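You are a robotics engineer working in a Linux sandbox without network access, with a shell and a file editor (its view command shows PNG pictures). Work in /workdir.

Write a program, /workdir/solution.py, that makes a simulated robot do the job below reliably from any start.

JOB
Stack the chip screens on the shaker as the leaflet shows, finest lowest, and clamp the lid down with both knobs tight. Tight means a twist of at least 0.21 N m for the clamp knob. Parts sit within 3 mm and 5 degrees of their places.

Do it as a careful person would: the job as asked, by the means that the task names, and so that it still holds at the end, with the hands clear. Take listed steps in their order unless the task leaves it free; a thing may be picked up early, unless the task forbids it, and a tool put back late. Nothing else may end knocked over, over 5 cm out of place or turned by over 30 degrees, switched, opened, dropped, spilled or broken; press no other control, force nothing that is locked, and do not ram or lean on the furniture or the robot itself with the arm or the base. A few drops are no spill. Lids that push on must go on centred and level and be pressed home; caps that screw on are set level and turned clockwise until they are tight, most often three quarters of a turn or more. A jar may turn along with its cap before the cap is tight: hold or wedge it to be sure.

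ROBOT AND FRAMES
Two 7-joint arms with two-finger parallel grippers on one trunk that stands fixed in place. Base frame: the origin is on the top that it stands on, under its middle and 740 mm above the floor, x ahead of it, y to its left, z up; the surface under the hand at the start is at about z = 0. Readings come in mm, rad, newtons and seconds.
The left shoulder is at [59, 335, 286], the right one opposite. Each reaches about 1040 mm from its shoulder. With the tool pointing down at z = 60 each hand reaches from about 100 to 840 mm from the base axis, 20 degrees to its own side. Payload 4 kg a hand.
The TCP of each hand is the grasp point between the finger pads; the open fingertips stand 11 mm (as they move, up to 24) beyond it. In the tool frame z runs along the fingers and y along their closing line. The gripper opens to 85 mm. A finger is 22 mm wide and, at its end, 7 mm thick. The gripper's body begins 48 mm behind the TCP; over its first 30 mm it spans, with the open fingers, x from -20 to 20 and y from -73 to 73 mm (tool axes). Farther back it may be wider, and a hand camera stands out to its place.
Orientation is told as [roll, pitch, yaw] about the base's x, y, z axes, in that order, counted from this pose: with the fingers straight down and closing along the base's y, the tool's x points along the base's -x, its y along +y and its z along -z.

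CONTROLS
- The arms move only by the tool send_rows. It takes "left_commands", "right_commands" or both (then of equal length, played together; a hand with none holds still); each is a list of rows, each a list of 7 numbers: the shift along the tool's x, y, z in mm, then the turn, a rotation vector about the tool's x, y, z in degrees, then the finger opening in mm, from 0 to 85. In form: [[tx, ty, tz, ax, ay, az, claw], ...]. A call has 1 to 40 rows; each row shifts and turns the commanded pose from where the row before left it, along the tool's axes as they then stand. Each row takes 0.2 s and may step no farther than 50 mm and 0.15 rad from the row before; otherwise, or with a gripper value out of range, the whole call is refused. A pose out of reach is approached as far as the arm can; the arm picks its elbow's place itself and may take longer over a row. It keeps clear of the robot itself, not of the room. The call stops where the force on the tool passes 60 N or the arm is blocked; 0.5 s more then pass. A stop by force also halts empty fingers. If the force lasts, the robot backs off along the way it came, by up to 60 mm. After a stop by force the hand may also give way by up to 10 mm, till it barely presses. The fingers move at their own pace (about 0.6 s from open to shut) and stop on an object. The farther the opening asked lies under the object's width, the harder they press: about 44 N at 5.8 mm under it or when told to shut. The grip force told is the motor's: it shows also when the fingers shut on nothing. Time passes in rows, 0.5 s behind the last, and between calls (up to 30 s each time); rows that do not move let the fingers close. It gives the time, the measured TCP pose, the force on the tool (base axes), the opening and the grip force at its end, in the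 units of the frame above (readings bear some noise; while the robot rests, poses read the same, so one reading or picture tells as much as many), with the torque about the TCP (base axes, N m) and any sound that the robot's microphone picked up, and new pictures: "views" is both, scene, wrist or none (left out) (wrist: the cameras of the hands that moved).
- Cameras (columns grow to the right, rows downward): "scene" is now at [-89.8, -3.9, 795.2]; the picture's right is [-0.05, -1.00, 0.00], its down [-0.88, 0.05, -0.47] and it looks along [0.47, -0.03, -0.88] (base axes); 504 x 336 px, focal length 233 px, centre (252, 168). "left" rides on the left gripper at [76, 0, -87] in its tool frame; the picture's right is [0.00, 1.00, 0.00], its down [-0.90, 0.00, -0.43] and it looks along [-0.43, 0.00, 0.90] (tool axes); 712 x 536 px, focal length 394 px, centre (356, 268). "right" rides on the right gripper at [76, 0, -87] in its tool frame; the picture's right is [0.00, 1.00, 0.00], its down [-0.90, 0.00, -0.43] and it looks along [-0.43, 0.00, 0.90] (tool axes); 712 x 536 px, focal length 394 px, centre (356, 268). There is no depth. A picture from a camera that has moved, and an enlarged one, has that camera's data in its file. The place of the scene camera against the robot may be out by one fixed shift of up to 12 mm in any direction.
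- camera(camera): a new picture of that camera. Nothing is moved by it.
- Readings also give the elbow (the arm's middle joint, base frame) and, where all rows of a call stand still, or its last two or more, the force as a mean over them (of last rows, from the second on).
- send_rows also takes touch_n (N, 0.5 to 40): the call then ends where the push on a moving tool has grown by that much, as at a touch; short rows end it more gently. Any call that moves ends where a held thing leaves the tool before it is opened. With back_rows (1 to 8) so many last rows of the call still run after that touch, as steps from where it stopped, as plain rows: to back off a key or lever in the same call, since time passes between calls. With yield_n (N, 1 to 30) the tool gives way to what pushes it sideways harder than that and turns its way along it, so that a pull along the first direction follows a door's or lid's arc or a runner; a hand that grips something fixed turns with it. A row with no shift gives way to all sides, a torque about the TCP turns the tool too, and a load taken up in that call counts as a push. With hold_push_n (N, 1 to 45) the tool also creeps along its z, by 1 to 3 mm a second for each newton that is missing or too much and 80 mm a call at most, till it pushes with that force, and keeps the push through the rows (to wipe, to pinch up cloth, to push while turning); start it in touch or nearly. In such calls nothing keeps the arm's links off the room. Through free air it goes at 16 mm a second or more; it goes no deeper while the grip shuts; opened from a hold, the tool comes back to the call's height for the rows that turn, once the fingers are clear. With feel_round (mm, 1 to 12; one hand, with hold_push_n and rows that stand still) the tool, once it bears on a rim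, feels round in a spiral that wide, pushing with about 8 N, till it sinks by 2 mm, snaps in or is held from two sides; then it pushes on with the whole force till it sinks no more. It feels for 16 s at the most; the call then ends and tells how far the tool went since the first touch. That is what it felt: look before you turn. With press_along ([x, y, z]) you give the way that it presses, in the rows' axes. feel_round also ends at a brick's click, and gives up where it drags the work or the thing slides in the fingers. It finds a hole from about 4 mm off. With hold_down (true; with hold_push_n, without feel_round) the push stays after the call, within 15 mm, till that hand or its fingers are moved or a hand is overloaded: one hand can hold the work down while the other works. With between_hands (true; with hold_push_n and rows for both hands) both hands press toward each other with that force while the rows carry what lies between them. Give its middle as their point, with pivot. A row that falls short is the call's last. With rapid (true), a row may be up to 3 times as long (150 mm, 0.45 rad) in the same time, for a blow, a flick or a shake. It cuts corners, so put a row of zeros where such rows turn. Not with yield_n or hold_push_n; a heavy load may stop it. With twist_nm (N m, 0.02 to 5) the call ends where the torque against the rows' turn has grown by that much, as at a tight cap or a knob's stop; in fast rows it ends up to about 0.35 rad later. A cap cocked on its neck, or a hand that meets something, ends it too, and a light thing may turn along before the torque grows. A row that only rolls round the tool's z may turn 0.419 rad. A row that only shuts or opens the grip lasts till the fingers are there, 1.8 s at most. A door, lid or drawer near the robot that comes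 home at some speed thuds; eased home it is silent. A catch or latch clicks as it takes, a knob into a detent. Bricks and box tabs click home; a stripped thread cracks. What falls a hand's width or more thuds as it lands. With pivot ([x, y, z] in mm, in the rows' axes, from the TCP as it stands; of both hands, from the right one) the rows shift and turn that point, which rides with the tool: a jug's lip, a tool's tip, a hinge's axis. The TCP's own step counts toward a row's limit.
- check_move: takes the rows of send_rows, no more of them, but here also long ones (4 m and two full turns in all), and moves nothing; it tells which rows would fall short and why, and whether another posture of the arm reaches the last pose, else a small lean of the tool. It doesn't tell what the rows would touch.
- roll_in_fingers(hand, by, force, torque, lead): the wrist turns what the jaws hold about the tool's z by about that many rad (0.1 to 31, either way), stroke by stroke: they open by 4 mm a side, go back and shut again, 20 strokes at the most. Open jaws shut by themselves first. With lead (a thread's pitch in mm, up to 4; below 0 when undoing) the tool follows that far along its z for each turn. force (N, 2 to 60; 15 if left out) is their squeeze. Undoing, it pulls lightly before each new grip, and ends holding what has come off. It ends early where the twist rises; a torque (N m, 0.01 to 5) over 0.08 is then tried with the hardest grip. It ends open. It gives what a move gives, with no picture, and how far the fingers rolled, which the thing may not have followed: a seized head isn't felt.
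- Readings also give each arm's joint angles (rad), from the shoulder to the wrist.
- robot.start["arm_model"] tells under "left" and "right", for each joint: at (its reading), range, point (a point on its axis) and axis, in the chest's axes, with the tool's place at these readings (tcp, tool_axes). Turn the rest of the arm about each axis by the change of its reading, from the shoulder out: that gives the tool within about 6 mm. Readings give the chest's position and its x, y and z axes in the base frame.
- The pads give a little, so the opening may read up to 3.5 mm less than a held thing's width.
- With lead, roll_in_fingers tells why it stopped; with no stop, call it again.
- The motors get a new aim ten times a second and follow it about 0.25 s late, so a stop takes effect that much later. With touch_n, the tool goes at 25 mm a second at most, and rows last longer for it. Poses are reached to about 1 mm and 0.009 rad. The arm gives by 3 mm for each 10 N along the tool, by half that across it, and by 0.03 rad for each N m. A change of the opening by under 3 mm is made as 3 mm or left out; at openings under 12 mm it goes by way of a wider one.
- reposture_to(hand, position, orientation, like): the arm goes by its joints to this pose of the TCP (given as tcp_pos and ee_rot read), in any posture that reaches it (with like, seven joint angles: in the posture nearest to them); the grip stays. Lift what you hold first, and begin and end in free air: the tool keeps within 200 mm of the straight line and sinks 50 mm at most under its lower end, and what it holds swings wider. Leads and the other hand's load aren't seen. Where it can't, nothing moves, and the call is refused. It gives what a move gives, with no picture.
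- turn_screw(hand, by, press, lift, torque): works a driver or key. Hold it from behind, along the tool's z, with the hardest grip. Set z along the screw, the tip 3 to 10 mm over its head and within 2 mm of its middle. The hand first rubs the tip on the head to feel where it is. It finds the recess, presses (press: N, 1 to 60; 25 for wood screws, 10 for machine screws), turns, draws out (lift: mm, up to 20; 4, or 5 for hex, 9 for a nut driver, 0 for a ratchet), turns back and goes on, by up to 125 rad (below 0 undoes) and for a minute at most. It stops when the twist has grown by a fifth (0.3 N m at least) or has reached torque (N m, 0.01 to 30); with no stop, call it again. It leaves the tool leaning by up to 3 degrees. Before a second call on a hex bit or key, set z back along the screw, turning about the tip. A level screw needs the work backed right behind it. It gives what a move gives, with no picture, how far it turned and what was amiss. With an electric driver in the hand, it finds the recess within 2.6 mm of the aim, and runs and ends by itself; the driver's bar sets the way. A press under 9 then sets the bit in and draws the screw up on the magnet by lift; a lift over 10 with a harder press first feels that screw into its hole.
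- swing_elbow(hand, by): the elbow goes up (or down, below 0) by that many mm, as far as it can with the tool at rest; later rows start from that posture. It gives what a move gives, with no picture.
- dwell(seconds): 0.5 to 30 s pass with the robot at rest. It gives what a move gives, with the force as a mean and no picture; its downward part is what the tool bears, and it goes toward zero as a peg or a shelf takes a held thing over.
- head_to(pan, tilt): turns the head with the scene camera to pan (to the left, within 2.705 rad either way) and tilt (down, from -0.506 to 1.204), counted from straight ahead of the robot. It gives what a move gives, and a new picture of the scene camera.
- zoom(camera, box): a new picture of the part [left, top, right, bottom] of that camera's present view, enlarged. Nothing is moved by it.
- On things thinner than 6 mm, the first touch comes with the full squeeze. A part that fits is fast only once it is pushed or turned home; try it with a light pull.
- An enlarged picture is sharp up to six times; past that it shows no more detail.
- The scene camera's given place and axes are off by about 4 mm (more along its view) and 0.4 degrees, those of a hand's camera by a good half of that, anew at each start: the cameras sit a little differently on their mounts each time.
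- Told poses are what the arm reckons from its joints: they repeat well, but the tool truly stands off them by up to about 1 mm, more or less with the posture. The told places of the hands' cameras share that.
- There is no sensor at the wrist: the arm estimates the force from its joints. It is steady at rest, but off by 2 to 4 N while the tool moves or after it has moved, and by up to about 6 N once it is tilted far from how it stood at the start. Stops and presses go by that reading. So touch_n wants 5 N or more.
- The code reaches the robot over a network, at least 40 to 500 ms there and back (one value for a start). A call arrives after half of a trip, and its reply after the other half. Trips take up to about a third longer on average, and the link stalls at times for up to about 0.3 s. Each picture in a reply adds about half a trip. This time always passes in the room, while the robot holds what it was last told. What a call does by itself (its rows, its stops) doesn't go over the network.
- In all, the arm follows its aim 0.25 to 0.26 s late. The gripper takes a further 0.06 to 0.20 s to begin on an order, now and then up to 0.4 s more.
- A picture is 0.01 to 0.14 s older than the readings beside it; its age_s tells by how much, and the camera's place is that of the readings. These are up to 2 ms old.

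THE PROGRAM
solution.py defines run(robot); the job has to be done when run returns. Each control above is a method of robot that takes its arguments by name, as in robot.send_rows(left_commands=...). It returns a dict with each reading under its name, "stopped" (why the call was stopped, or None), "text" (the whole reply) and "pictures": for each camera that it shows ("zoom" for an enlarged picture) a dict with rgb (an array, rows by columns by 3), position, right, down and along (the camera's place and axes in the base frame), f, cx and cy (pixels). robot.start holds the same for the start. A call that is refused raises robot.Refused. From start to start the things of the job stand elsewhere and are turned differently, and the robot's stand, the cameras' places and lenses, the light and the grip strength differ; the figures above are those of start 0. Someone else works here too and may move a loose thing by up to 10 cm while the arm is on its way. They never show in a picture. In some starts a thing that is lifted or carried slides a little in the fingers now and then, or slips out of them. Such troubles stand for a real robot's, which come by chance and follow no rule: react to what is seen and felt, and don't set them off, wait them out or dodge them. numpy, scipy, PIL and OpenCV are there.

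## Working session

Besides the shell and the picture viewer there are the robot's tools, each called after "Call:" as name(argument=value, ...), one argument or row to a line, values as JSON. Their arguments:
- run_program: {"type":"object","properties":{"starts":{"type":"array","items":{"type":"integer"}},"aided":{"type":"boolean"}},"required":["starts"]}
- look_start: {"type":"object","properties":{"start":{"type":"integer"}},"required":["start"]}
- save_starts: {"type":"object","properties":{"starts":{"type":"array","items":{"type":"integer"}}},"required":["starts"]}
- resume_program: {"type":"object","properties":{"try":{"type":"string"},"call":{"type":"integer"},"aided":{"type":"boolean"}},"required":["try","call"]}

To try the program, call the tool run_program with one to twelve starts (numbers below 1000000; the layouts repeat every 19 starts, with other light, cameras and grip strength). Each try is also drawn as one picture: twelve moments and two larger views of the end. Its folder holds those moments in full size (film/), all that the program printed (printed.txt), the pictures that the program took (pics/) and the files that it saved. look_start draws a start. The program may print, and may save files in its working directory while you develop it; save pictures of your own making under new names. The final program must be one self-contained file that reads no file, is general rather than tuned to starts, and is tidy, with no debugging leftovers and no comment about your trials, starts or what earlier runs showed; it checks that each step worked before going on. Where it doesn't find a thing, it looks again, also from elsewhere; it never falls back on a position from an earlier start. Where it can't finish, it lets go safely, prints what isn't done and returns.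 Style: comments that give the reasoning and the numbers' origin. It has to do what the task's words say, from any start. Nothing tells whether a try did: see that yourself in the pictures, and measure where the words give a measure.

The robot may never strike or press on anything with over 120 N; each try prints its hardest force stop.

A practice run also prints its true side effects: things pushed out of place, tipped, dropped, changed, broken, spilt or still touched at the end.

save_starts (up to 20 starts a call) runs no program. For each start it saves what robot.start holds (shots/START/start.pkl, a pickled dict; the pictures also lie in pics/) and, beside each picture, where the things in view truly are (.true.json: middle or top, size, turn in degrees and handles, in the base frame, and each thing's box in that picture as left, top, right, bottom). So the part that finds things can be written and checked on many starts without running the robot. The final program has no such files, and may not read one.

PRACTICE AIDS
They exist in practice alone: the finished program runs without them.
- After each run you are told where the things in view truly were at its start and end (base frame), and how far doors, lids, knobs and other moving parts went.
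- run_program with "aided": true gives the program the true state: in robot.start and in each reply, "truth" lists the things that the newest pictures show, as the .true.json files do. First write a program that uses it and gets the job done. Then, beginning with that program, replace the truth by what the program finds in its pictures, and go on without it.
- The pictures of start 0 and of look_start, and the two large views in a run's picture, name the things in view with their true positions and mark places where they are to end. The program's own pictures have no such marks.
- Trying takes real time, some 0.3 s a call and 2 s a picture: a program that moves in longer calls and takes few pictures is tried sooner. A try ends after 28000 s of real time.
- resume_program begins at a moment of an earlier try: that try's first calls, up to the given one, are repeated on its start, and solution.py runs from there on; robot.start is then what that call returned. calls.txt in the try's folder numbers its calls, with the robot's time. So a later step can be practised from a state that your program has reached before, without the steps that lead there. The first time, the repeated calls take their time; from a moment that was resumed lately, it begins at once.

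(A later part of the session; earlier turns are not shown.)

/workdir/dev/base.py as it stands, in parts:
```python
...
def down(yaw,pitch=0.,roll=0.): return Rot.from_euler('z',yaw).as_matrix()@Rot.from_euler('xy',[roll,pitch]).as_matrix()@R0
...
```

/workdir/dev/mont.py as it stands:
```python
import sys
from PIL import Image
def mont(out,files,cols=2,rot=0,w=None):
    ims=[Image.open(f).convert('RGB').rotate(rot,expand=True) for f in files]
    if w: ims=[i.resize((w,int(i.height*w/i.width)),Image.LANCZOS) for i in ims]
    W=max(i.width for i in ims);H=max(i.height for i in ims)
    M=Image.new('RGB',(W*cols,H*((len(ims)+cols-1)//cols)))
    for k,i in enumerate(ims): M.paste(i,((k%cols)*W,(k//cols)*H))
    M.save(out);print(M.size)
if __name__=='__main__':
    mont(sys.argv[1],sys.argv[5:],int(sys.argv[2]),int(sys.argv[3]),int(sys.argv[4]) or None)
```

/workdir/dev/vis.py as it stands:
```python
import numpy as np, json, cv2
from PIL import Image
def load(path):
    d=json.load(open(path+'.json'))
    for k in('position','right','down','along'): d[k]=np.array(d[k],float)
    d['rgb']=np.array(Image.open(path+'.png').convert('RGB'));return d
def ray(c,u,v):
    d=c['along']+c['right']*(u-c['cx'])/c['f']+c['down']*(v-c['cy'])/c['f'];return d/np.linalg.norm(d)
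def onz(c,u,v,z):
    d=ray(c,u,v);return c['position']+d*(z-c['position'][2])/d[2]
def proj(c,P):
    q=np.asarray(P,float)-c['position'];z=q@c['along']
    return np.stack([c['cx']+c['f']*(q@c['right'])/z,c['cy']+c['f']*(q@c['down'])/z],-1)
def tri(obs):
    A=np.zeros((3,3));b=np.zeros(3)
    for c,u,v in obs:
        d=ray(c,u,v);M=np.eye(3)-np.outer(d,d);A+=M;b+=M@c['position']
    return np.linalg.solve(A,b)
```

View /workdir/pics/a.png

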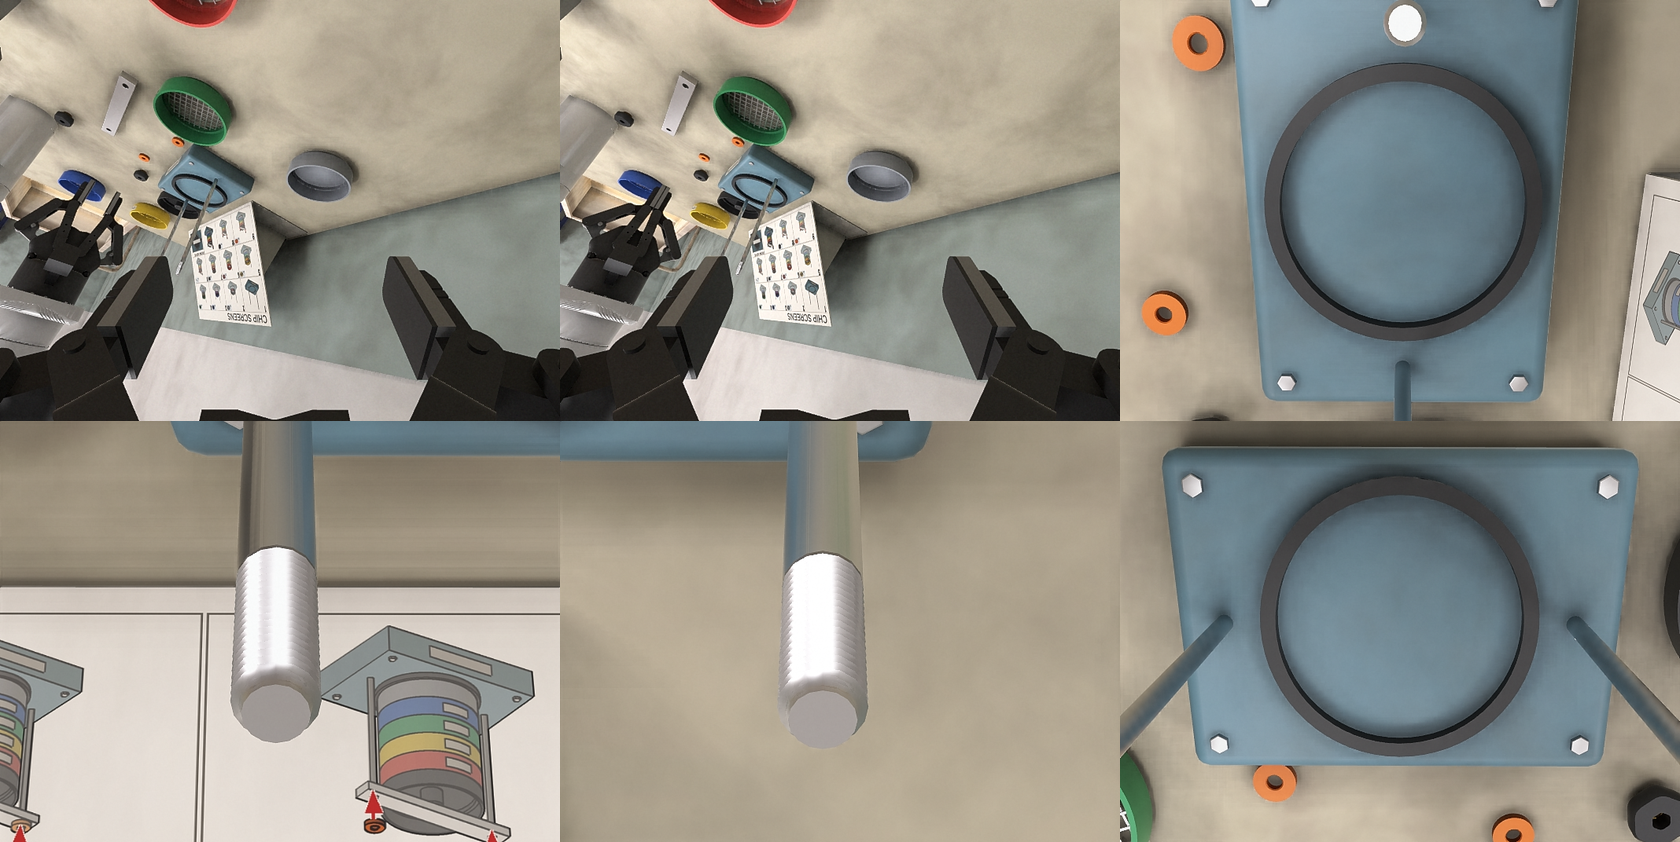

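```bash
cd /workdir; cat > /tmp/k.py <<'EOF'
import sys;sys.path.insert(0,'/workdir/dev')
from base import *
np.set_printoptions(precision=3,suppress=True,linewidth=150)
st=pickle.load(open('shots/1/start.pkl','rb'))
def rodr(a,t):
    K=np.array([[0,-a[2],a[1]],[a[2],0,-a[0]],[-a[1],a[0],0]]);return np.eye(3)+np.sin(t)*K+(1-np.cos(t))*K@K
class Kin:
    def __init__(s,st,side):
        m=st['arm_model'][side];s.at=np.array(m['at']);s.rng=np.array(m['range']);c=np.array(st['chest position'])
        s.pt=np.array(m['point'])+c;s.ax=np.array(m['axis']);s.ax/=np.linalg.norm(s.ax,axis=1)[:,None];s.tcp=np.array(m['tcp'])+c;s.R=np.array(m['tool_axes']).T
    def fk(s,q):
        R=np.eye(3);t=np.zeros(3);P=[];A=[]
        for i in range(7):
            P.append(R@s.pt[i]+t);A.append(R@s.ax[i]);r=rodr(s.ax[i],q[i]-s.at[i]);t=R@(s.pt[i]-r@s.pt[i])+t;R=R@r
        return R@s.tcp+t,R@s.R,np.array(P),np.array(A)
    def step(s,q,p,R,W=np.ones(7)):
        for _ in range(5):
            p0,R0_,P,A=s.fk(q);J=np.vstack([np.cross(A,p0-P).T/300,A.T])*W
            e=np.r_[(p-p0)/300,Rot.from_matrix(R@R0_.T).as_rotvec()]
            q=q+W*(J.T@np.linalg.solve(J@J.T+1e-6*np.eye(6),e))
        return q
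    def path(s,q,p,R,n=20,**k):
        p0,R0_,_,_=s.fk(q);rv=Rot.from_matrix(R@R0_.T).as_rotvec()
        for i in range(1,n+1): q=s.step(q,p0+(np.array(p)-p0)*i/n,Rot.from_rotvec(rv*i/n).as_matrix()@R0_,**k)
        return q
K=Kin(st,'right')
L=[([405.6,-191.3,319.6],.6,[-0.56,0.6,-1.574,1.616,0.606,1.538,2.705]),([403.6,-185.8,319.9],0,[-0.541,0.475,-1.407,1.616,0.471,1.454,2.238]),([413.5,-176.2,319.7],-1.576,[-0.283,0.309,-0.922,1.58,0.246,1.381,0.901]),([423.4,-185.8,319.9],-3.14,[-0.093,0.25,-0.602,1.576,0.147,1.356,-0.524]),([415.2,-195.1,319.6],1.782,[0.065,0.194,-0.361,1.616,0.072,1.34,-1.798]),([423.8,-186.1,319.7],-3.136,[-0.089,0.255,-0.597,1.573,0.145,1.361,-0.52])]
q=K.at
for p,y,qq in L:
    print(K.fk(np.array(qq))[0]-p);print('  pred',K.path(q,p,down(y)));print('  true',np.array(qq));q=np.array(qq)
for s in range(19):
    st=pickle.load(open(f'shots/{s}/start.pkl','rb'));print(s,st['left_joint angles'],st['left_elbow'],st['right_joint angles'],st['right_elbow'])
EOF
python3 /tmp/k.py
```

```text
[0.552 0.089 0.022]
  pred [-0.565  0.603 -1.579  1.617  0.604  1.538  2.703]
  true [-0.56   0.6   -1.574  1.616  0.606  1.538  2.705]
[-0.26   0.469  0.288]
  pred [-0.539  0.476 -1.406  1.615  0.473  1.456  2.237]
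  true [-0.541  0.475 -1.407  1.616  0.471  1.454  2.238]
[-0.023 -0.029  0.011]
  pred [-0.296  0.311 -0.943  1.584  0.255  1.378  0.893]
  true [-0.283  0.309 -0.922  1.58   0.246  1.381  0.901]
[ 0.791 -0.327  0.181]
  pred [-0.088  0.251 -0.596  1.574  0.143  1.36  -0.522]
  true [-0.093  0.25  -0.602  1.576  0.147  1.356 -0.524]
[ 0.447 -0.198 -0.146]
  pred [ 0.044  0.199 -0.388  1.612  0.077  1.346 -1.802]
  true [ 0.065  0.194 -0.361  1.616  0.072  1.34  -1.798]
[ 0.145 -0.147 -0.691]
  pred [-0.068  0.248 -0.568  1.575  0.136  1.359 -0.509]
  true [-0.089  0.255 -0.597  1.573  0.145  1.361 -0.52 ]
0 [-0.134, 0.248, 0.452, 1.384, -0.108, 1.536, -2.564] [164.0, 350.0, 693.0] [0.805, 0.365, 0.003, 0.972, -0.002, 1.803, 2.34] [168.1, -225.0, 679.0]
1 [0.464, 0.202, -0.269, 1.41, 0.054, 1.536, 2.414] [137.1, 298.1, 698.0] [-0.806, 0.538, -1.482, 1.417, 0.538, 1.656, 2.531] [197.1, -489.0, 651.2]
2 [0.473, 0.0, -0.04, 1.508, 0.0, 1.634, 2.63] [62.1, 335.1, 706.9] [0.609, 0.197, -0.079, 1.206, 0.016, 1.738, 2.456] [130.0, -286.9, 698.9]
3 [-0.356, -0.04, -0.031, 1.531, -0.002, 1.651, -2.817] [42.1, 329.0, 705.8] [0.906, 0.499, 0.003, 0.782, -0.002, 1.857, 2.238] [189.0, -175.0, 655.1]
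4 [0.223, 0.188, 0.745, 1.386, -0.127, 1.616, -2.634] [142.3, 319.1, 698.0] [0.77, 0.335, -0.033, 1.148, 0.01, 1.658, 2.34] [163.0, -237.1, 683.1]
5 [0.679, -0.168, 0.243, 1.569, 0.04, 1.733, 2.709] [10.0, 378.0, 700.7] [0.724, 0.286, -0.037, 1.358, 0.01, 1.497, 2.381] [152.1, -255.0, 690.0]
6 [0.529, 0.468, -0.208, 1.07, 0.093, 1.613, 2.429] [224.9, 239.9, 662.1] [0.449, 0.386, 1.145, 1.401, -0.351, 1.573, -2.475] [212.0, -267.0, 672.9]
7 [0.592, 0.108, -0.005, 1.304, 0.002, 1.73, 2.545] [101.0, 308.9, 704.0] [0.382, 0.014, -0.14, 1.456, 0.002, 1.67, 2.621] [67.0, -333.0, 707.1]
8 [0.754, 0.6, 0.045, 0.681, -0.026, 1.862, 2.417] [237.0, 171.0, 633.0] [-0.325, -0.007, -0.049, 1.412, 0.0, 1.737, -2.869] [54.9, -334.0, 706.9]
9 [0.014, 0.187, 0.435, 1.44, -0.077, 1.532, -2.724] [141.0, 335.1, 699.0] [0.6, 0.492, -0.127, 0.963, 0.061, 1.689, 2.435] [226.1, -223.0, 656.9]
10 [-0.082, 0.049, -0.314, 1.621, 0.014, 1.475, 2.906] [78.1, 337.0, 706.0] [0.665, 0.201, -0.023, 1.354, 0.005, 1.587, 2.454] [128.8, -282.0, 698.0]
11 [0.613, 0.147, -0.028, 1.368, 0.003, 1.627, 2.501] [112.9, 299.1, 701.8] [0.588, -0.059, 0.115, 1.627, 0.007, 1.574, 2.669] [43.0, -348.1, 706.0]
12 [0.506, -0.002, -0.003, 1.646, 0.0, 1.499, 2.632] [61.9, 334.9, 706.9] [0.302, 0.166, -0.405, 1.47, 0.065, 1.518, 2.438] [125.9, -316.1, 701.1]
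13 [0.433, 0.19, -0.286, 1.424, 0.056, 1.534, 2.426] [132.9, 302.1, 699.0] [0.771, -0.024, 0.278, 1.386, 0.009, 1.78, 2.649] [58.0, -340.0, 707.1]
14 [-0.305, -0.024, 0.002, 1.426, 0.0, 1.74, -2.834] [48.0, 332.0, 705.8] [0.855, 0.4, 0.014, 1.265, -0.005, 1.475, 2.299] [171.9, -210.1, 672.7]
15 [0.738, -0.091, 0.271, 1.45, 0.024, 1.78, 2.677] [37.1, 359.1, 705.1] [0.407, 0.405, -0.295, 1.124, 0.113, 1.627, 2.468] [212.8, -270.0, 673.0]
16 [0.73, 0.656, -0.115, 0.557, 0.075, 1.93, 2.346] [254.9, 162.9, 620.0] [-0.475, -0.054, -0.091, 1.471, -0.005, 1.726, -2.759] [37.0, -323.9, 706.1]
17 [0.763, 0.653, -0.031, 0.604, 0.021, 1.885, 2.361] [248.9, 156.8, 619.9] [0.037, 0.264, 0.679, 1.45, -0.164, 1.485, -2.501] [172.9, -333.1, 691.0]
18 [-0.173, 0.124, -0.525, 1.555, 0.061, 1.478, 2.787] [106.9, 344.9, 704.1] [-0.037, 0.298, -0.66, 1.395, 0.182, 1.51, 2.531] [179.9, -340.9, 689.0]
```

```bash
cd /workdir; cat >> dev/vis.py <<'EOF'

from scipy.spatial.transform import Rotation as Rot
from scipy.optimize import least_squares
def axes(c): return np.stack([c['right'],c['down'],c['along']],1)
def corrected(c,k):
    A=axes(c);d=dict(c);d['position']=c['position']+A@k[:3];B=A@Rot.from_rotvec(np.array(k[3:6])/1000).as_matrix()
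    d['right'],d['down'],d['along']=B.T;return d
def edges(img,uv,n,reach,pol=None):
    s=np.arange(-reach,reach+.01,.5);t=np.stack([-n[:,1],n[:,0]],1);prof=0
    for o in(-1.5,0,1.5):
        g=(uv[:,None]+s[None,:,None]*n[:,None]+o*t[:,None]-0.5).astype(np.float32)
        prof=prof+cv2.remap(img,g[...,0],g[...,1],cv2.INTER_LINEAR,borderMode=cv2.BORDER_REPLICATE)/3
    d=prof[:,2:]-prof[:,:-2];s=s[1:-1]
    g=np.linalg.norm(d,axis=2) if pol is None else d@np.array(pol)
    i=np.clip(g.argmax(1),1,len(s)-2);r=np.arange(len(uv));a,b,c=g[r,i-1],g[r,i],g[r,i+1]
    off=s[i]+.5*np.clip(.5*(a-c)/np.minimum(a-2*b+c,-1e-6),-1,1)
    H,W=img.shape[:2];ok=(uv[:,0]>reach)&(uv[:,0]<W-reach)&(uv[:,1]>reach)&(uv[:,1]<H-reach)&(b>=a)&(b>=c)
    return off,b*ok
def circ(c,r,a): return np.array(c)+r*np.stack([np.cos(a),np.sin(a),0*a],1)
def normals(c,P,Q):
    uv=proj(c,P);t=proj(c,Q)-uv;t/=np.linalg.norm(t,axis=1)[:,None];return uv,np.stack([t[:,1],-t[:,0]],1)
def draw(c,pts,out,scale=2,col=(255,0,255)):
    im=cv2.resize(c['rgb'],None,fx=scale,fy=scale,interpolation=cv2.INTER_CUBIC)
    for u,v in pts:
        if abs(u)<5000 and abs(v)<5000: cv2.circle(im,(int(u*scale),int(v*scale)),1,col,-1)
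    Image.fromarray(im).save(out)
EOF
cat > /tmp/ba.py <<'EOF'
import sys;sys.path.insert(0,'/workdir/dev')
from vis import *
np.set_printoptions(precision=2,suppress=True,linewidth=150)
P='runs/004_start1/pics/'
names=['003_zoom','006_zoom','008_zoom','011_zoom','013_zoom','017_zoom','018_right','002_right','004_right','007_right','009_right','012_right']
pics=[load(P+n) for n in names]+[load('runs/003_start1/pics/'+n) for n in('010_zoom','008_right','014_right')]
for c in pics: c['img']=cv2.GaussianBlur(c['rgb'].astype(np.float32),(0,0),.8)
# params: cam6, x,y, ztop,zbot, ro, ri
x=np.r_[np.zeros(6),413.5,-186,46,40,65,57.5]
a=np.arange(120)*np.pi/60
def model(x,c):
    cc=corrected(c,x[:6]);C=np.r_[x[6:8],0];rad=np.stack([np.cos(a),np.sin(a),0*a],1);out=[]
    for r,sg in((x[10],1),(x[11],-1)):
        facing=((c['position']-circ([413.5,-186,0],62,a))*rad).sum(1)*sg>0
        z=np.where(facing,x[9],x[8]);Pp=circ(C,r,a);Pp[:,2]=z;out.append((Pp,Pp+sg*rad*.1,Pp+.1*np.cross([0,0,1],rad)))
    Pp,O,T=[np.vstack(k) for k in zip(*out)];uv,n=normals(cc,Pp,T);n*=np.sign(((proj(cc,O)-uv)*n).sum(1))[:,None];return uv,n
for it,mm in enumerate([4,3,2,1.5,1.2,1.2]):
    obs=[]
    for c in pics:
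        uv,n=model(x,c);k=c['f']/np.linalg.norm(c['position']-[413,-186,40]);off,w=edges(c['img'],uv,n,max(2.5,mm*k),[-.3,.5,.8]);obs.append((uv+off[:,None]*n,n,w>6,k))
    def res(x,each=False):
        r=[(((model(x,c)[0]-e)*n).sum(1)/k)[ok] for c,(e,n,ok,k) in zip(pics,obs)]
        return r if each else np.concatenate(r+[[(x[9]-40)*10],x[:6]*.05])
    x=least_squares(res,x,loss='soft_l1',f_scale=.2).x;print(x)
for c,(e,n,ok,k),r in zip(pics,obs,res(x,True)):
    f=lambda d:(((model(x+np.r_[np.zeros(6),d[:2],d[2],d[2],0,0],c)[0]-e)*n).sum(1)/k)[ok]
    s=least_squares(f,np.zeros(3),loss='soft_l1',f_scale=.1);print(ok.sum(),np.median(abs(r)).round(2),s.x,np.median(abs(s.fun)).round(3))
np.save('/tmp/cam1.npy',x[:6])
for n in('021_zoom','023_zoom'):
    c=corrected(load(P+n),x[:6])
    # top face centres, as read from the pictures
    u,v={'021_zoom':(276.5*712/560,(713-421)*712/560),'023_zoom':((823-560)*712/560,(716.5-421)*712/560)}[n]
    print(n,[onz(c,u,v,z) for z in(245,248,251)], 'mm/px',np.linalg.norm(onz(c,u,v,248)-c['position'])/c['f'])
c=corrected(load(P+'008_zoom'),x[:6]);print(onz(c,(1405-1120)*712/560,23*712/560,248))
EOF
python3 /tmp/ba.py
```

```text
[  -0.15   -1.49    5.22   -3.36    1.05    0.08  415.41 -186.16   45.71   38.54   64.12   56.86]
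[   0.46   -1.47    5.6    -3.19   -0.55   -0.03  415.43 -186.16   45.9    38.4    64.04   56.86]
[   0.47   -1.49    5.6    -3.23   -0.57   -0.07  415.43 -186.16   45.89   38.41   64.04   56.86]
[   0.47   -1.49    5.61   -3.23   -0.57   -0.06  415.43 -186.16   45.88   38.4    64.04   56.86]
[   0.46   -1.49    5.61   -3.22   -0.56   -0.06  415.43 -186.16   45.88   38.4    64.04   56.86]
[   0.46   -1.49    5.61   -3.23   -0.54   -0.06  415.43 -186.16   45.88   38.39   64.04   56.86]
205 0.16 [0.16 0.16 0.01] 0.037
205 0.15 [-0.14  0.1  -0.22] 0.029
210 0.25 [-0.14 -0.24  0.25] 0.038
204 0.22 [-0.25 -0.11  0.26] 0.049
202 0.07 [ 0.14 -0.18  0.39] 0.043
214 0.04 [0.03 0.06 0.13] 0.04
240 0.24 [-0.3  -0.21 -0.02] 0.085
235 0.13 [ 0.18  0.18 -0.36] 0.071
219 0.21 [-0.06 -0.26 -0.47] 0.067
221 0.08 [ 0.11 -0.04  0.06] 0.077
221 0.16 [0.23 0.17 0.1 ] 0.088
227 0.12 [ 0.12 -0.18  0.22] 0.077
240 0.12 [-0.19  0.11  0.2 ] 0.046
232 0.11 [ 0.11  0.16 -0.18] 0.087
240 0.1 [-0.01  0.03  0.02] 0.097
021_zoom [array([ 414.33, -268.79,  245.  ]), array([ 412.37, -268.79,  248.  ]), array([ 410.4 , -268.78,  251.  ])] mm/px 0.06767424356487615
023_zoom [array([ 414.52, -104.67,  245.  ]), array([ 412.56, -104.67,  248.  ]), array([ 410.59, -104.68,  251.  ])] mm/px 0.06770656547910603
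[ 415.04 -103.87  248.  ]
```

```bash
cd /workdir; cat > dev/base.py <<'EOF'
import numpy as np, cv2, pickle, math
from scipy.spatial.transform import Rotation as Rot
np.set_printoptions(precision=2,suppress=True,linewidth=170)
R0=np.diag([-1.,1.,-1.])
def rot_of(rpy): return Rot.from_euler('xyz',rpy).as_matrix()@R0
def down(yaw,pitch=0.,roll=0.): return Rot.from_euler('z',yaw).as_matrix()@Rot.from_euler('xy',[roll,pitch]).as_matrix()@R0
def rodr(a,t):
    K=np.array([[0,-a[2],a[1]],[a[2],0,-a[0]],[-a[1],a[0],0]]);return np.eye(3)+np.sin(t)*K+(1-np.cos(t))*K@K
class Kin:
    def __init__(s,st,side):
        m=st['arm_model'][side];s.at=np.array(m['at']);s.rng=np.array(m['range']);c=np.array(st['chest position'])
        s.pt=np.array(m['point'])+c;s.ax=np.array(m['axis']);s.ax/=np.linalg.norm(s.ax,axis=1)[:,None];s.tcp=np.array(m['tcp'])+c;s.R=np.array(m['tool_axes']).T
    def fk(s,q):
        R=np.eye(3);t=np.zeros(3);P=[];A=[]
        for i in range(7):
            P.append(R@s.pt[i]+t);A.append(R@s.ax[i]);r=rodr(s.ax[i],q[i]-s.at[i]);t=R@(s.pt[i]-r@s.pt[i])+t;R=R@r
        return R@s.tcp+t,R@s.R,np.array(P),np.array(A)
    def step(s,q,p,R):
        for _ in range(4):
            p0,R0_,P,A=s.fk(q);J=np.vstack([np.cross(A,p0-P).T/300,A.T])
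            e=np.r_[(p-p0)/300,Rot.from_matrix(R@R0_.T).as_rotvec()]
            q=q+(J.T@np.linalg.solve(J@J.T+1e-6*np.eye(6),e))
        return q
class Arm:
    def __init__(s,robot,side):
        s.r=robot;s.side=side;s.claw=85.;s.take(robot.start);s.sync()
        s.kin=Kin(robot.start,side) if 'arm_model' in robot.start else None
    def take(s,o):
        s.o=o;s.mp=np.array(o[s.side+'_tcp_pos']);s.mR=rot_of(o[s.side+'_ee_rot']);s.q=np.array(o[s.side+'_joint angles']);return o
    def sync(s): s.p=s.mp.copy();s.R=s.mR.copy()
    def rows(s,p,R,claw=None,step=45.,ang=0.14):
        if claw is not None: s.claw=claw
        p=np.array(p,float);rv=Rot.from_matrix(s.R.T@R).as_rotvec()
        n=max(1,int(math.ceil(max(np.linalg.norm(p-s.p)/step,np.linalg.norm(rv)/ang))))
        d=(p-s.p)/n;out=[];q=s.q
        for i in range(n):
            out.append([*map(float,s.R.T@d),*map(float,np.degrees(rv/n)),float(s.claw)])
            s.R=s.R@Rot.from_rotvec(rv/n).as_matrix()
            if s.kin:
                q=s.kin.step(q,s.p+d*(i+1),s.R);assert (q>s.kin.rng[:,0]).all() and (q<s.kin.rng[:,1]).all(),(p,q)
        s.p=p;return out
    def send(s,rows,**k):
        for i in range(0,len(rows),40):
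            o=s.r.send_rows(**{s.side+'_commands':rows[i:i+40]},**k);s.take(o)
            if o['stopped']: print('STOP',o['stopped']);s.sync();break
        if np.linalg.norm(s.mp-s.p)>4: print('short',s.mp-s.p);s.sync()
        return o
    def go(s,p,R=None,claw=None,step=45.,ang=0.14,**k):
        return s.send(s.rows(p,s.R if R is None else R,claw,step,ang),**k)
    def by(s,d,**k): return s.go(s.p+d,**k)
    def grip(s,w,**k): s.claw=w;return s.send([[0,0,0,0,0,0,w]]*2,**k)
    def brief(A,tag=''):
        o=A.o;s=A.side;print(tag,o['t'],s[0],o[s+'_tcp_pos'],o[s+'_ee_rot'],'F',o[s+'_force'],o[s+'_torque'],o[s+'_gripper_width'],o[s+'_finger_force'])
    def extra(A):
        for l in A.o['text'].split('\n'):
            if not l.startswith(('left_','right_','t:','chest','head','right joints','left joints')): print('   >',l)
    def pic(s): s.take(s.r.camera(camera=s.side)) if 0 else None;return s.r.camera(camera=s.side)
def truth(o,name): return [t for t in o['truth'] if t['name']==name]
def dump(name,obj): pickle.dump(obj,open(name+'.pkl','wb'))
def zoomat(robot,side,pic,P,half):
    q=np.array(P)-pic['position'];z=q@pic['along'];u=pic['cx']+pic['f']*(q@pic['right'])/z;v=pic['cy']+pic['f']*(q@pic['down'])/z
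    h=max(half*pic['f']/z,45)
    return robot.zoom(camera=side,box=[max(0,u-h*1.33),max(0,v-h),min(712,u+h*1.33),min(536,v+h)])
EOF
cat dev/base.py > solution.py; cat >> solution.py <<'EOF'
def run(robot):
    R=Arm(robot,'right');L=Arm(robot,'left')
    S=np.array([415.4,-186.2,0]);H=np.pi/2
    L.go([420,330,420],down(-0.8))
    o=robot.check_move(right_commands=[[200,0,300,0,0,0,85]]);print({k:v for k,v in o.items() if k!='pictures'})
    R.go([400,-300,370],down(-H));R.go([300,-200,330]);
    R.take(robot.swing_elbow(hand='right',by=100));R.extra();print(R.q);R.brief()
    R.go([225,-20,200],down(-H));R.go([150,-20,100],claw=0)
    for w in [0,26,85]:
        R.go([150,-20,36],claw=w);R.grip(w);R.brief()
        R.go([150,-20,0],step=1,touch_n=6);R.brief('touch');R.extra()
        R.take(robot.dwell(seconds=0.5));R.brief('rest')
    R.go([150,-20,150],claw=24)
    R.go([487.5,64,150]);R.go([487.5,64,40],touch_n=10,views='wrist');R.brief();R.grip(0,views='wrist');R.brief('grip')
    R.go([487.5,64,120],views='both');R.brief('lifted');print(truth(R.o,'catch pan'))
    R.go([300,0,120]);R.go([260,S[1],120],views='both');R.go([S[0]-58.5,S[1],100],step=20,touch_n=10,views='both');R.brief('over');print(truth(R.o,'catch pan'))
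    R.go([S[0]-58.5,S[1],70],step=1,touch_n=6,views='both');R.brief('down');R.extra();print(truth(R.o,'catch pan'))
    R.grip(20,views='wrist');R.brief('open');R.by([0,0,60],views='both');print(truth(R.o,'catch pan'))
    R.go([S[0]-100,S[1],330]);
    # green next, at its label
    R.go([304-58.5,16,330]);R.go([304-58.5,16,100]);R.go([304-58.5,16,40],touch_n=10);R.grip(0);R.brief('grip')
    R.by([0,0,100],views='both');print(truth(R.o,'green screen'))
    L.go([330,330,200],down(-1.57,-0.6),views='wrist');print(L.q)
    L.go([420,330,420],down(-0.8))
    R.go([260,S[1],140]);R.go([S[0]-58.5,S[1],130],step=20,touch_n=10,views='both');R.brief('over');print(truth(R.o,'green screen'))
    R.go([S[0]-58.5,S[1],100],step=1,touch_n=6,views='both');R.brief('down');R.extra();print(truth(R.o,'green screen'))
    R.grip(20,views='wrist');R.brief('open');R.by([0,0,60],views='both');print(truth(R.o,'green screen'))
EOF
```

```text
(no output)
```

Call:
run_program(
  starts=[1],
  aided=true,
)

```text
start 1: the program crashed; ended at 0 s after 0 calls; force stops 0; side effects: none; picture: runs/005_start1/film.png
truly, at the start (base frame, mm): catch pan middle [546.0, 64.0, 18.0], turned 104.0 degrees; blue screen middle [193.0, -586.0, 18.0], turned 29.0 degrees; green screen middle [304.0, 16.0, 18.0], turned -72.0 degrees; yellow screen middle [400.0, -574.0, 18.0], turned -99.0 degrees; red screen middle [207.0, 220.0, 18.0], turned -124.0 degrees; screen lid middle [428.0, -377.0, 15.0], turned 81.0 degrees; clamp bar middle [200.0, -118.0, 6.0], turned 90.0 degrees; nylon washer middle [284.0, -251.0, 3.0], turned -4.0 degrees; nylon washer middle [318.0, -115.0, 3.0], turned 37.0 degrees; clamp knob middle [120.0, -253.0, 10.0], turned -29.0 degrees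; clamp knob middle [301.0, -330.0, 10.0], turned -111.0 degrees; leaflet middle [634.0, -385.0, 133.0], turned -90.0 degrees
truly, at the end (base frame, mm): catch pan middle [546.0, 64.0, 18.0], turned 104.0 degrees; blue screen middle [193.0, -586.0, 18.0], turned 29.0 degrees; green screen middle [304.0, 16.0, 18.0], turned -72.0 degrees; yellow screen middle [400.0, -574.0, 18.0], turned -99.0 degrees; red screen middle [207.0, 220.0, 18.0], turned -124.0 degrees; screen lid middle [428.0, -377.0, 15.0], turned 81.0 degrees; clamp bar middle [200.0, -118.0, 6.0], turned 90.0 degrees; nylon washer middle [284.0, -251.0, 3.0], turned -4.0 degrees; nylon washer middle [318.0, -115.0, 3.0], turned 37.0 degrees; clamp knob middle [120.0, -253.0, 10.0], turned -29.0 degrees; clamp knob middle [301.0, -330.0, 10.0], turned -111.0 degrees; leaflet middle [634.0, -385.0, 133.0], turned -90.0 degrees
Traceback (most recent call last):
  File "solution.py", line 67, in run
    L.go([420,330,420],down(-0.8))
    ~~~~^^^^^^^^^^^^^^^^^^^^^^^^^^
  File "solution.py", line 49, in go
    return s.send(s.rows(p,s.R if R is None else R,claw,step,ang),**k)
                  ~~~~~~^^^^^^^^^^^^^^^^^^^^^^^^^^^^^^^^^^^^^^^^^
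  File "solution.py", line 40, in rows
    q=s.kin.step(q,s.p+d*(i+1),s.R);assert (q>s.kin.rng[:,0]).all() and (q<s.kin.rng[:,1]).all(),(p,q)
                                           ^^^^^^^^^^^^^^^^^^^^^^^^^^^^^^^^^^^^^^^^^^^^^^^^^^^^^
AssertionError: (array([420., 330., 420.]), array([ 0.18,  0.1 , -0.19,  1.46,  0.02,  1.58,  3.17]))
```

```bash
cd /workdir; python3 - <<'EOF'
s=open('solution.py').read()
s=s.replace("    L.go([420,330,420],down(-0.8))\n    o=robot","    L.go([420,330,420],down(2));L.go([420,330,420],down(4.5))\n    o=robot").replace("L.go([420,330,420],down(-0.8))","L.go([420,330,420],down(4.5))").replace("L.go([330,330,200],down(-1.57,-0.6),views='wrist')","L.go([400,170,130],down(4.2,-0.75),views='wrist')")
open('solution.py','w').write(s)
EOF
```

```text
(no output)
```

Call:
run_program(
  starts=[1],
  aided=true,
)

```text
start 1: the program ran to its end; ended at 99 s after 44 calls; force stops 0; side effects: none; picture: runs/006_start1/film.png
truly, at the start (base frame, mm): catch pan middle [546.0, 64.0, 18.0], turned 104.0 degrees; blue screen middle [193.0, -586.0, 18.0], turned 29.0 degrees; green screen middle [304.0, 16.0, 18.0], turned -72.0 degrees; yellow screen middle [400.0, -574.0, 18.0], turned -99.0 degrees; red screen middle [207.0, 220.0, 18.0], turned -124.0 degrees; screen lid middle [428.0, -377.0, 15.0], turned 81.0 degrees; clamp bar middle [200.0, -118.0, 6.0], turned 90.0 degrees; nylon washer middle [284.0, -251.0, 3.0], turned -4.0 degrees; nylon washer middle [318.0, -115.0, 3.0], turned 37.0 degrees; clamp knob middle [120.0, -253.0, 10.0], turned -29.0 degrees; clamp knob middle [301.0, -330.0, 10.0], turned -111.0 degrees; leaflet middle [634.0, -385.0, 133.0], turned -90.0 degrees
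truly, at the end (base frame, mm): catch pan middle [415.0, -186.0, 58.0], turned 105.0 degrees; blue screen middle [193.0, -586.0, 18.0], turned 29.0 degrees; green screen middle [414.0, -186.0, 86.0], turned -72.0 degrees; yellow screen middle [400.0, -574.0, 18.0], turned -99.0 degrees; red screen middle [207.0, 220.0, 18.0], turned -124.0 degrees; screen lid middle [428.0, -377.0, 15.0], turned 81.0 degrees; clamp bar middle [200.0, -118.0, 6.0], turned 90.0 degrees; nylon washer middle [284.0, -251.0, 3.0], turned -4.0 degrees; nylon washer middle [318.0, -115.0, 3.0], turned 37.0 degrees; clamp knob middle [120.0, -253.0, 10.0], turned -29.0 degrees; clamp knob middle [301.0, -330.0, 10.0], turned -111.0 degrees; leaflet middle [634.0, -385.0, 133.0], turned -90.0 degrees
05.0, 'tilt': 0, 'foot_top_z': [79.0, 116.0]}]
over 59.9 r [357.6, -186.0, 99.5] [-0.005, 0.0, -1.572] F [1.1, 0.7, -0.1] [-0.33, 0.18, -0.07] 4.0 28.3
[{'name': 'catch pan', 'centre': [415.0, -185.0, 77.0], 'size': [120.0, 120.0, 36.0], 'yaw': 105.0, 'tilt': 1, 'foot_top_z': [58.0, 96.0]}]
STOP stopped in row 23 (right hand): the force on the tool changed by as much as was asked; the commanded pose now lies on the row's line, as far along as the tool got
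down 65.3 r [357.8, -185.4, 80.1] [-0.001, 0.0, -1.573] F [0.7, 0.7, 0.6] [-0.29, 0.05, -0.03] 4.0 28.0
   > stopped in row 23 (right hand): the force on the tool changed by as much as was asked; the commanded pose now lies on the row's line, as far along as the tool got
[{'name': 'catch pan', 'centre': [415.0, -185.0, 58.0], 'size': [120.0, 120.0, 36.0], 'yaw': 105.0, 'tilt': 0, 'foot_top_z': [40.0, 76.0]}]
open 66.8 r [357.8, -185.4, 80.0] [-0.001, 0.0, -1.573] F [0.9, 1.0, 0.4] [-0.34, 0.08, -0.02] 20.1 0.1
[{'name': 'catch pan', 'centre': [415.0, -184.0, 58.0], 'size': [120.0, 120.0, 36.0], 'yaw': 105.0, 'tilt': 0, 'foot_top_z': [40.0, 76.0]}]
grip 77.9 r [244.5, 15.3, 40.0] [-0.002, 0.0, -1.571] F [1.0, 0.3, -0.4] [-0.36, 0.02, -0.12] 4.0 28.7
[{'name': 'green screen', 'centre': [301.0, 16.0, 118.0], 'size': [120.0, 120.0, 36.0], 'yaw': -72.0, 'tilt': 0, 'foot_top_z': [100.0, 137.0]}]
[ 0.01  0.68  0.1   1.85 -0.71  1.22 -0.51]
over 90.0 r [356.8, -187.1, 129.8] [-0.004, -0.002, -1.571] F [-0.1, 0.6, -0.5] [-0.38, 0.02, -0.09] 4.0 28.8
[{'name': 'green screen', 'centre': [414.0, -186.0, 107.0], 'size': [120.0, 120.0, 36.0], 'yaw': -72.0, 'tilt': 0, 'foot_top_z': [89.0, 126.0]}]
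STOP stopped in row 26 (right hand): the force on the tool changed by as much as was asked; the commanded pose now lies on the row's line, as far along as the tool got
down 96.0 r [356.4, -187.2, 108.0] [-0.002, -0.002, -1.573] F [1.1, 1.0, 1.1] [-0.3, 0.1, -0.14] 4.0 28.4
   > stopped in row 26 (right hand): the force on the tool changed by as much as was asked; the commanded pose now lies on the row's line, as far along as the tool got
[{'name': 'green screen', 'centre': [414.0, -186.0, 86.0], 'size': [120.0, 120.0, 36.0], 'yaw': -72.0, 'tilt': 0, 'foot_top_z': [68.0, 104.0]}]
open 97.5 r [356.5, -187.2, 108.0] [-0.002, -0.002, -1.573] F [1.0, 1.1, 0.7] [-0.36, 0.13, -0.14] 20.1 0.1
[{'name': 'green screen', 'centre': [414.0, -186.0, 86.0], 'size': [120.0, 120.0, 36.0], 'yaw': -72.0, 'tilt': 0, 'foot_top_z': [68.0, 104.0]}]
```

```bash
cd /workdir; head -24 runs/006_start1/printed.txt | cut -c1-330; ls runs/006_start1/pics/*.png | xargs -n1 basename | tr '\n' ' '
```

```text
{'stopped': None, 'text': 'right hand would fall short: row 1 (row 1: joint 4 at its end (1 is at the shoulder); short by 22.0 mm and 0.0 rad; no clear posture reaches the last pose from here; it does with the tool turned by [-0.262, 0.0, 0.0] rad about the base axes)', 'right hand would fall short': 'row 1 (row 1: joint 4 at it
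   > right hand out of reach, approached as far as the arm can: row 1
[-0.61 -0.12 -0.96  1.84 -0.1   1.37  1.24]
 13.8 r [300.1, -199.7, 330.3] [-0.002, 0.002, -1.569] F [0.6, 0.8, 0.5] [-0.31, -0.02, -0.03] 85.2 0.1
 21.1 r [149.6, -20.3, 36.6] [0.002, -0.002, -1.567] F [0.3, 0.0, -0.2] [-0.23, -0.13, -0.07] 0.0 25.9
STOP stopped in row 16 (right hand): the force on the tool changed by as much as was asked; the commanded pose now lies on the row's line, as far along as the tool got
touch 25.0 r [149.7, -19.7, 23.8] [0.002, -0.002, -1.567] F [0.6, 0.5, 0.3] [-0.33, -0.02, 0.03] 0.0 25.9
   > stopped in row 16 (right hand): the force on the tool changed by as much as was asked; the commanded pose now lies on the row's line, as far along as the tool got
rest 26.1 r [149.8, -19.6, 23.8] [0.002, -0.002, -1.567] F [0.6, 0.4, -0.2] [-0.32, -0.03, 0.02] 0.0 25.2
 28.4 r [149.7, -20.0, 36.1] [0.002, -0.002, -1.567] F [1.7, 0.5, 0.1] [-0.16, 0.24, -0.13] 26.0 0.2
STOP stopped in row 15 (right hand): the force on the tool changed by as much as was asked; the commanded pose now lies on the row's line, as far along as the tool got
touch 32.2 r [150.4, -19.8, 23.7] [0.002, -0.002, -1.567] F [1.6, 0.2, 0.9] [-0.13, 0.18, 0.05] 26.0 0.1
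   > stopped in row 15 (right hand): the force on the tool changed by as much as was asked; the commanded pose now lies on the row's line, as far along as the tool got
rest 33.3 r [150.4, -19.8, 23.7] [0.002, -0.002, -1.567] F [1.5, 0.1, 0.5] [-0.13, 0.19, 0.06] 26.0 0.0
 35.6 r [149.5, -20.9, 36.0] [0.002, 0.0, -1.567] F [0.5, 0.9, -0.1] [-0.29, -0.04, -0.06] 84.9 0.1
STOP stopped in row 18 (right hand): the force on the tool changed by as much as was asked; the commanded pose now lies on the row's line, as far along as the tool got
touch 39.8 r [149.8, -20.2, 22.3] [0.009, 0.0, -1.568] F [0.1, -0.4, 1.2] [-0.31, -0.04, -0.03] 84.9 0.2
   > stopped in row 18 (right hand): the force on the tool changed by as much as was asked; the commanded pose now lies on the row's line, as far along as the tool got
rest 40.9 r [150.2, -20.2, 22.7] [0.0, -0.003, -1.567] F [0.9, -0.6, 1.3] [-0.23, -0.09, -0.1] 85.2 0.8
short [ 0.9 -1.1 -4.2]
 49.3 r [488.2, 64.6, 40.1] [-0.002, -0.002, -1.572] F [0.9, 1.2, 0.1] [-0.26, 0.04, -0.05] 23.9 0.0
grip 50.8 r [488.0, 64.3, 39.8] [-0.002, -0.002, -1.57] F [0.5, 1.4, 0.0] [-0.29, 0.04, -0.09] 4.0 28.3
lifted 51.8 r [487.5, 64.2, 119.8] [-0.005, -0.002, -1.572] F [0.4, 1.1, -2.1] [-0.41, 0.04, -0.14] 4.0 28.4
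[{'name': 'catch pan', 'centre': [545.0, 65.0, 98.0], 'size': [120.0, 120.0, 36.0], 'yaw': 105.0, 'tilt': 0, 'foot_top_z': [79.0, 116.0]}]
000_left.png 000_right.png 000_scene.png 029_right.png 031_right.png 032_right.png 032_scene.png 034_right.png 034_scene.png 035_right.png 035_scene.png 036_right.png 036_scene.png 037_right.png 038_right.png 038_scene.png 045_right.png 045_scene.png 046_left.png 050_right.png 050_scene.png 051_right.png 051_scene.png 052_right.png 053_right.png 053_scene.png 
```

```bash
cd /workdir; P=runs/006_start1/pics; python3 dev/mont.py pics/a.png 2 0 0 $P/035_right.png $P/046_left.png $P/050_right.png $P/053_right.png
```

```text
(1424, 1072)
```

View /workdir/pics/a.png

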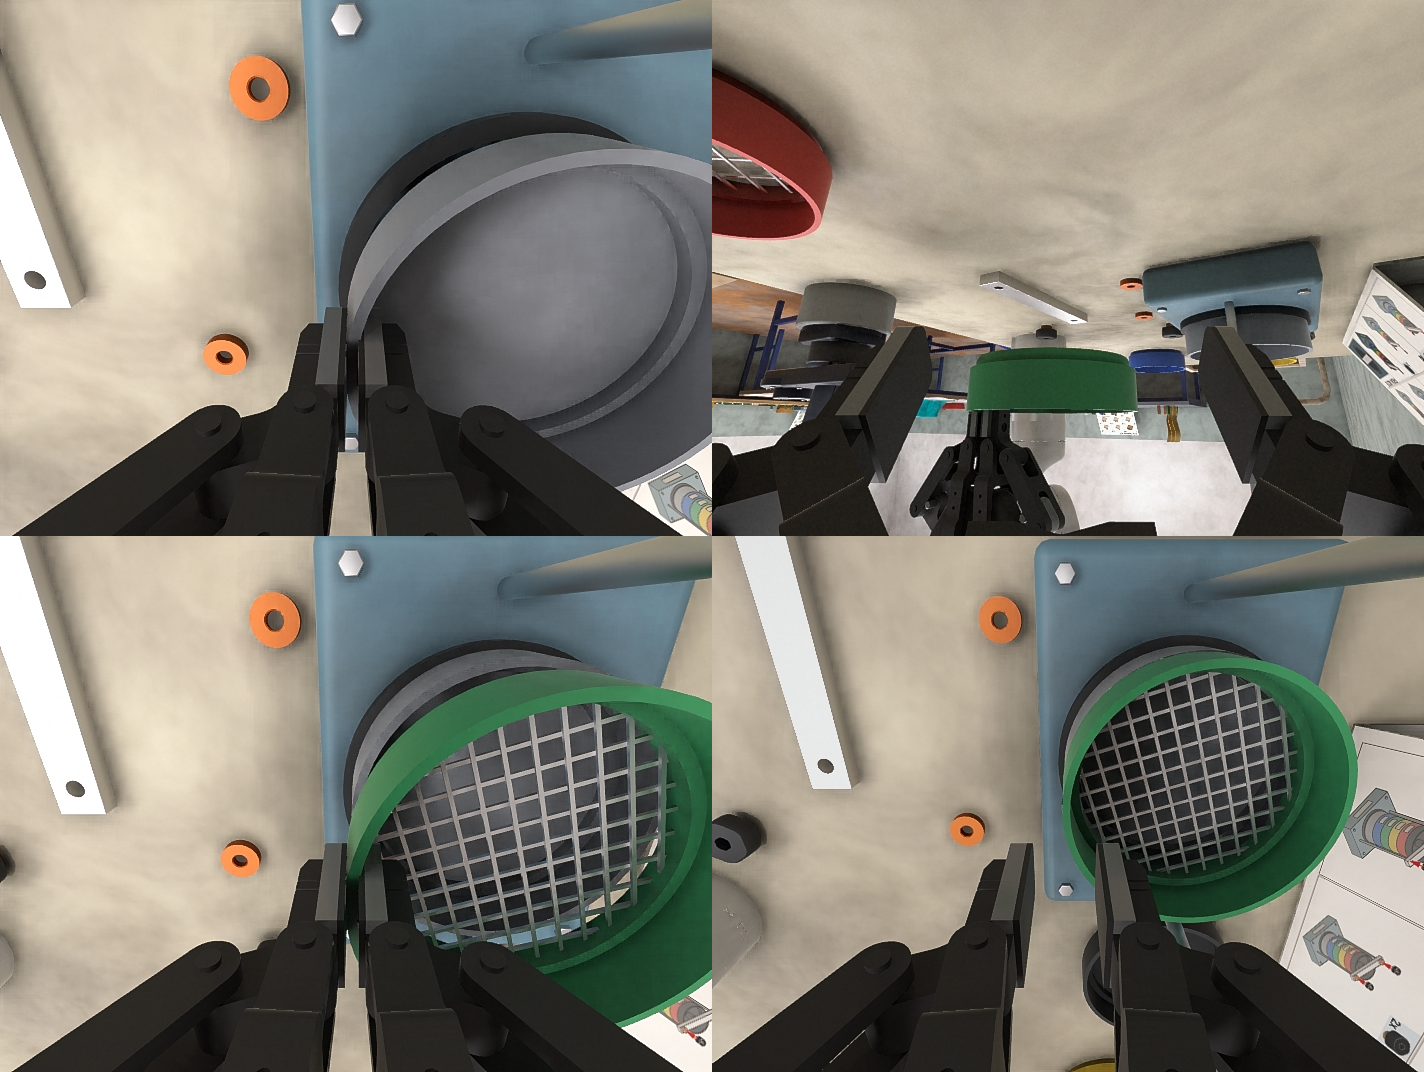

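```bash
cd /workdir; cat dev/base.py > solution.py; cat >> solution.py <<'EOF'
def show(o,n): print('   ',[(t['centre'],t['yaw'],t['tilt'],t['foot_top_z']) for t in truth(o,n)])
def run(robot):
    print(list(robot.start))
    R=Arm(robot,'right');L=Arm(robot,'left');R.claw=20
    S=np.array([415.2,-186.2,0]);H=np.pi/2
    z=68
    for name,(x,y) in [('blue screen',(193,-586)),('yellow screen',(400,-574)),('red screen',(207,220))]:
        z+=28
        R.go([S[0]-100,S[1],330]);R.go([330,y,330]);R.go([x-58.2,y,330]);R.go([x-58.2,y,100],claw=24);R.go([x-58.2,y,40],touch_n=10);R.grip(0)
        R.go([x-58.2,y,330]);R.go([330,y,330]);R.go([S[0]-58.2,S[1],330]);R.go([S[0]-58.2,S[1],z+55],views='wrist');show(R.o,name)
        R.go([S[0]-58.2,S[1],z+35],step=1,touch_n=6);R.brief('down');R.grip(20);R.by([0,0,60],views='wrist');show(R.o,name)
    R.go([S[0]-58,S[1],330]);R.go([428,-377,330],claw=45);R.go([428,-377,130],views='wrist');R.go([428,-377,38],touch_n=10);R.grip(0,views='wrist');R.brief('lid')
    R.go([428,-377,330]);R.go([S[0],S[1],330]);R.go([S[0],S[1],233],views='wrist');show(R.o,'screen lid')
    R.go([S[0],S[1],212],step=1,touch_n=6);R.brief('down');R.grip(40);R.go([S[0],S[1],330],views='wrist');show(R.o,'screen lid')
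    R.go([230,-118,330],claw=50);R.go([200,-118,100],views='wrist');R.go([200,-118,26],touch_n=10);R.grip(0,views='wrist');R.brief('bar')
    R.go([200,-118,100]);R.go([250,-118,300]);R.go([S[0],S[1],300]);R.go([S[0],S[1],277],views='wrist');show(R.o,'clamp bar')
    R.go([S[0],S[1],230],step=1.5,touch_n=6,views='wrist');R.brief('down');show(R.o,'clamp bar')
    R.grip(45);R.go([S[0],S[1],330],views='wrist');show(R.o,'clamp bar')
    for (x,y),dy in [((318,-115),82),((284,-251),-82)]:
        R.go([x,y,330]);R.go([x,y,100],down(0 if dy>0 else -0.3),views='wrist');R.go([x,y,25.5],touch_n=10);R.grip(0,views='wrist');R.brief('washer')
        R.go([x,y,300]);R.go([S[0],S[1]+dy,300],down(-H));R.go([S[0],S[1]+dy,275],views='wrist');show(R.o,'nylon washer')
        zoomat(robot,'right',R.o['pictures']['right'],R.p-[0,0,22],25)
        R.go([S[0],S[1]+dy,240],step=1.5,touch_n=6,views='wrist');R.brief('down');show(R.o,'nylon washer')
        R.grip(45);R.go([S[0],S[1]+dy,330],views='wrist');show(R.o,'nylon washer')
    x,y=301,-330
    R.go([x,y,330],claw=55);R.go([x,y,100],down(np.radians(-111)),views='wrist');R.go([x,y,32],touch_n=10);R.grip(0,views='wrist');R.brief('knob')
    R.go([x,y,310]);R.go([S[0],S[1]-82,310],down(-H));R.go([S[0],S[1]-82,283],views='wrist');show(R.o,'clamp knob')
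    zoomat(robot,'right',R.o['pictures']['right'],R.p-[0,0,25],30)
    R.go([S[0],S[1]-82,260],step=1,touch_n=6,views='wrist');R.brief('down');show(R.o,'clamp knob');R.extra()
EOF
```

```text
(no output)
```

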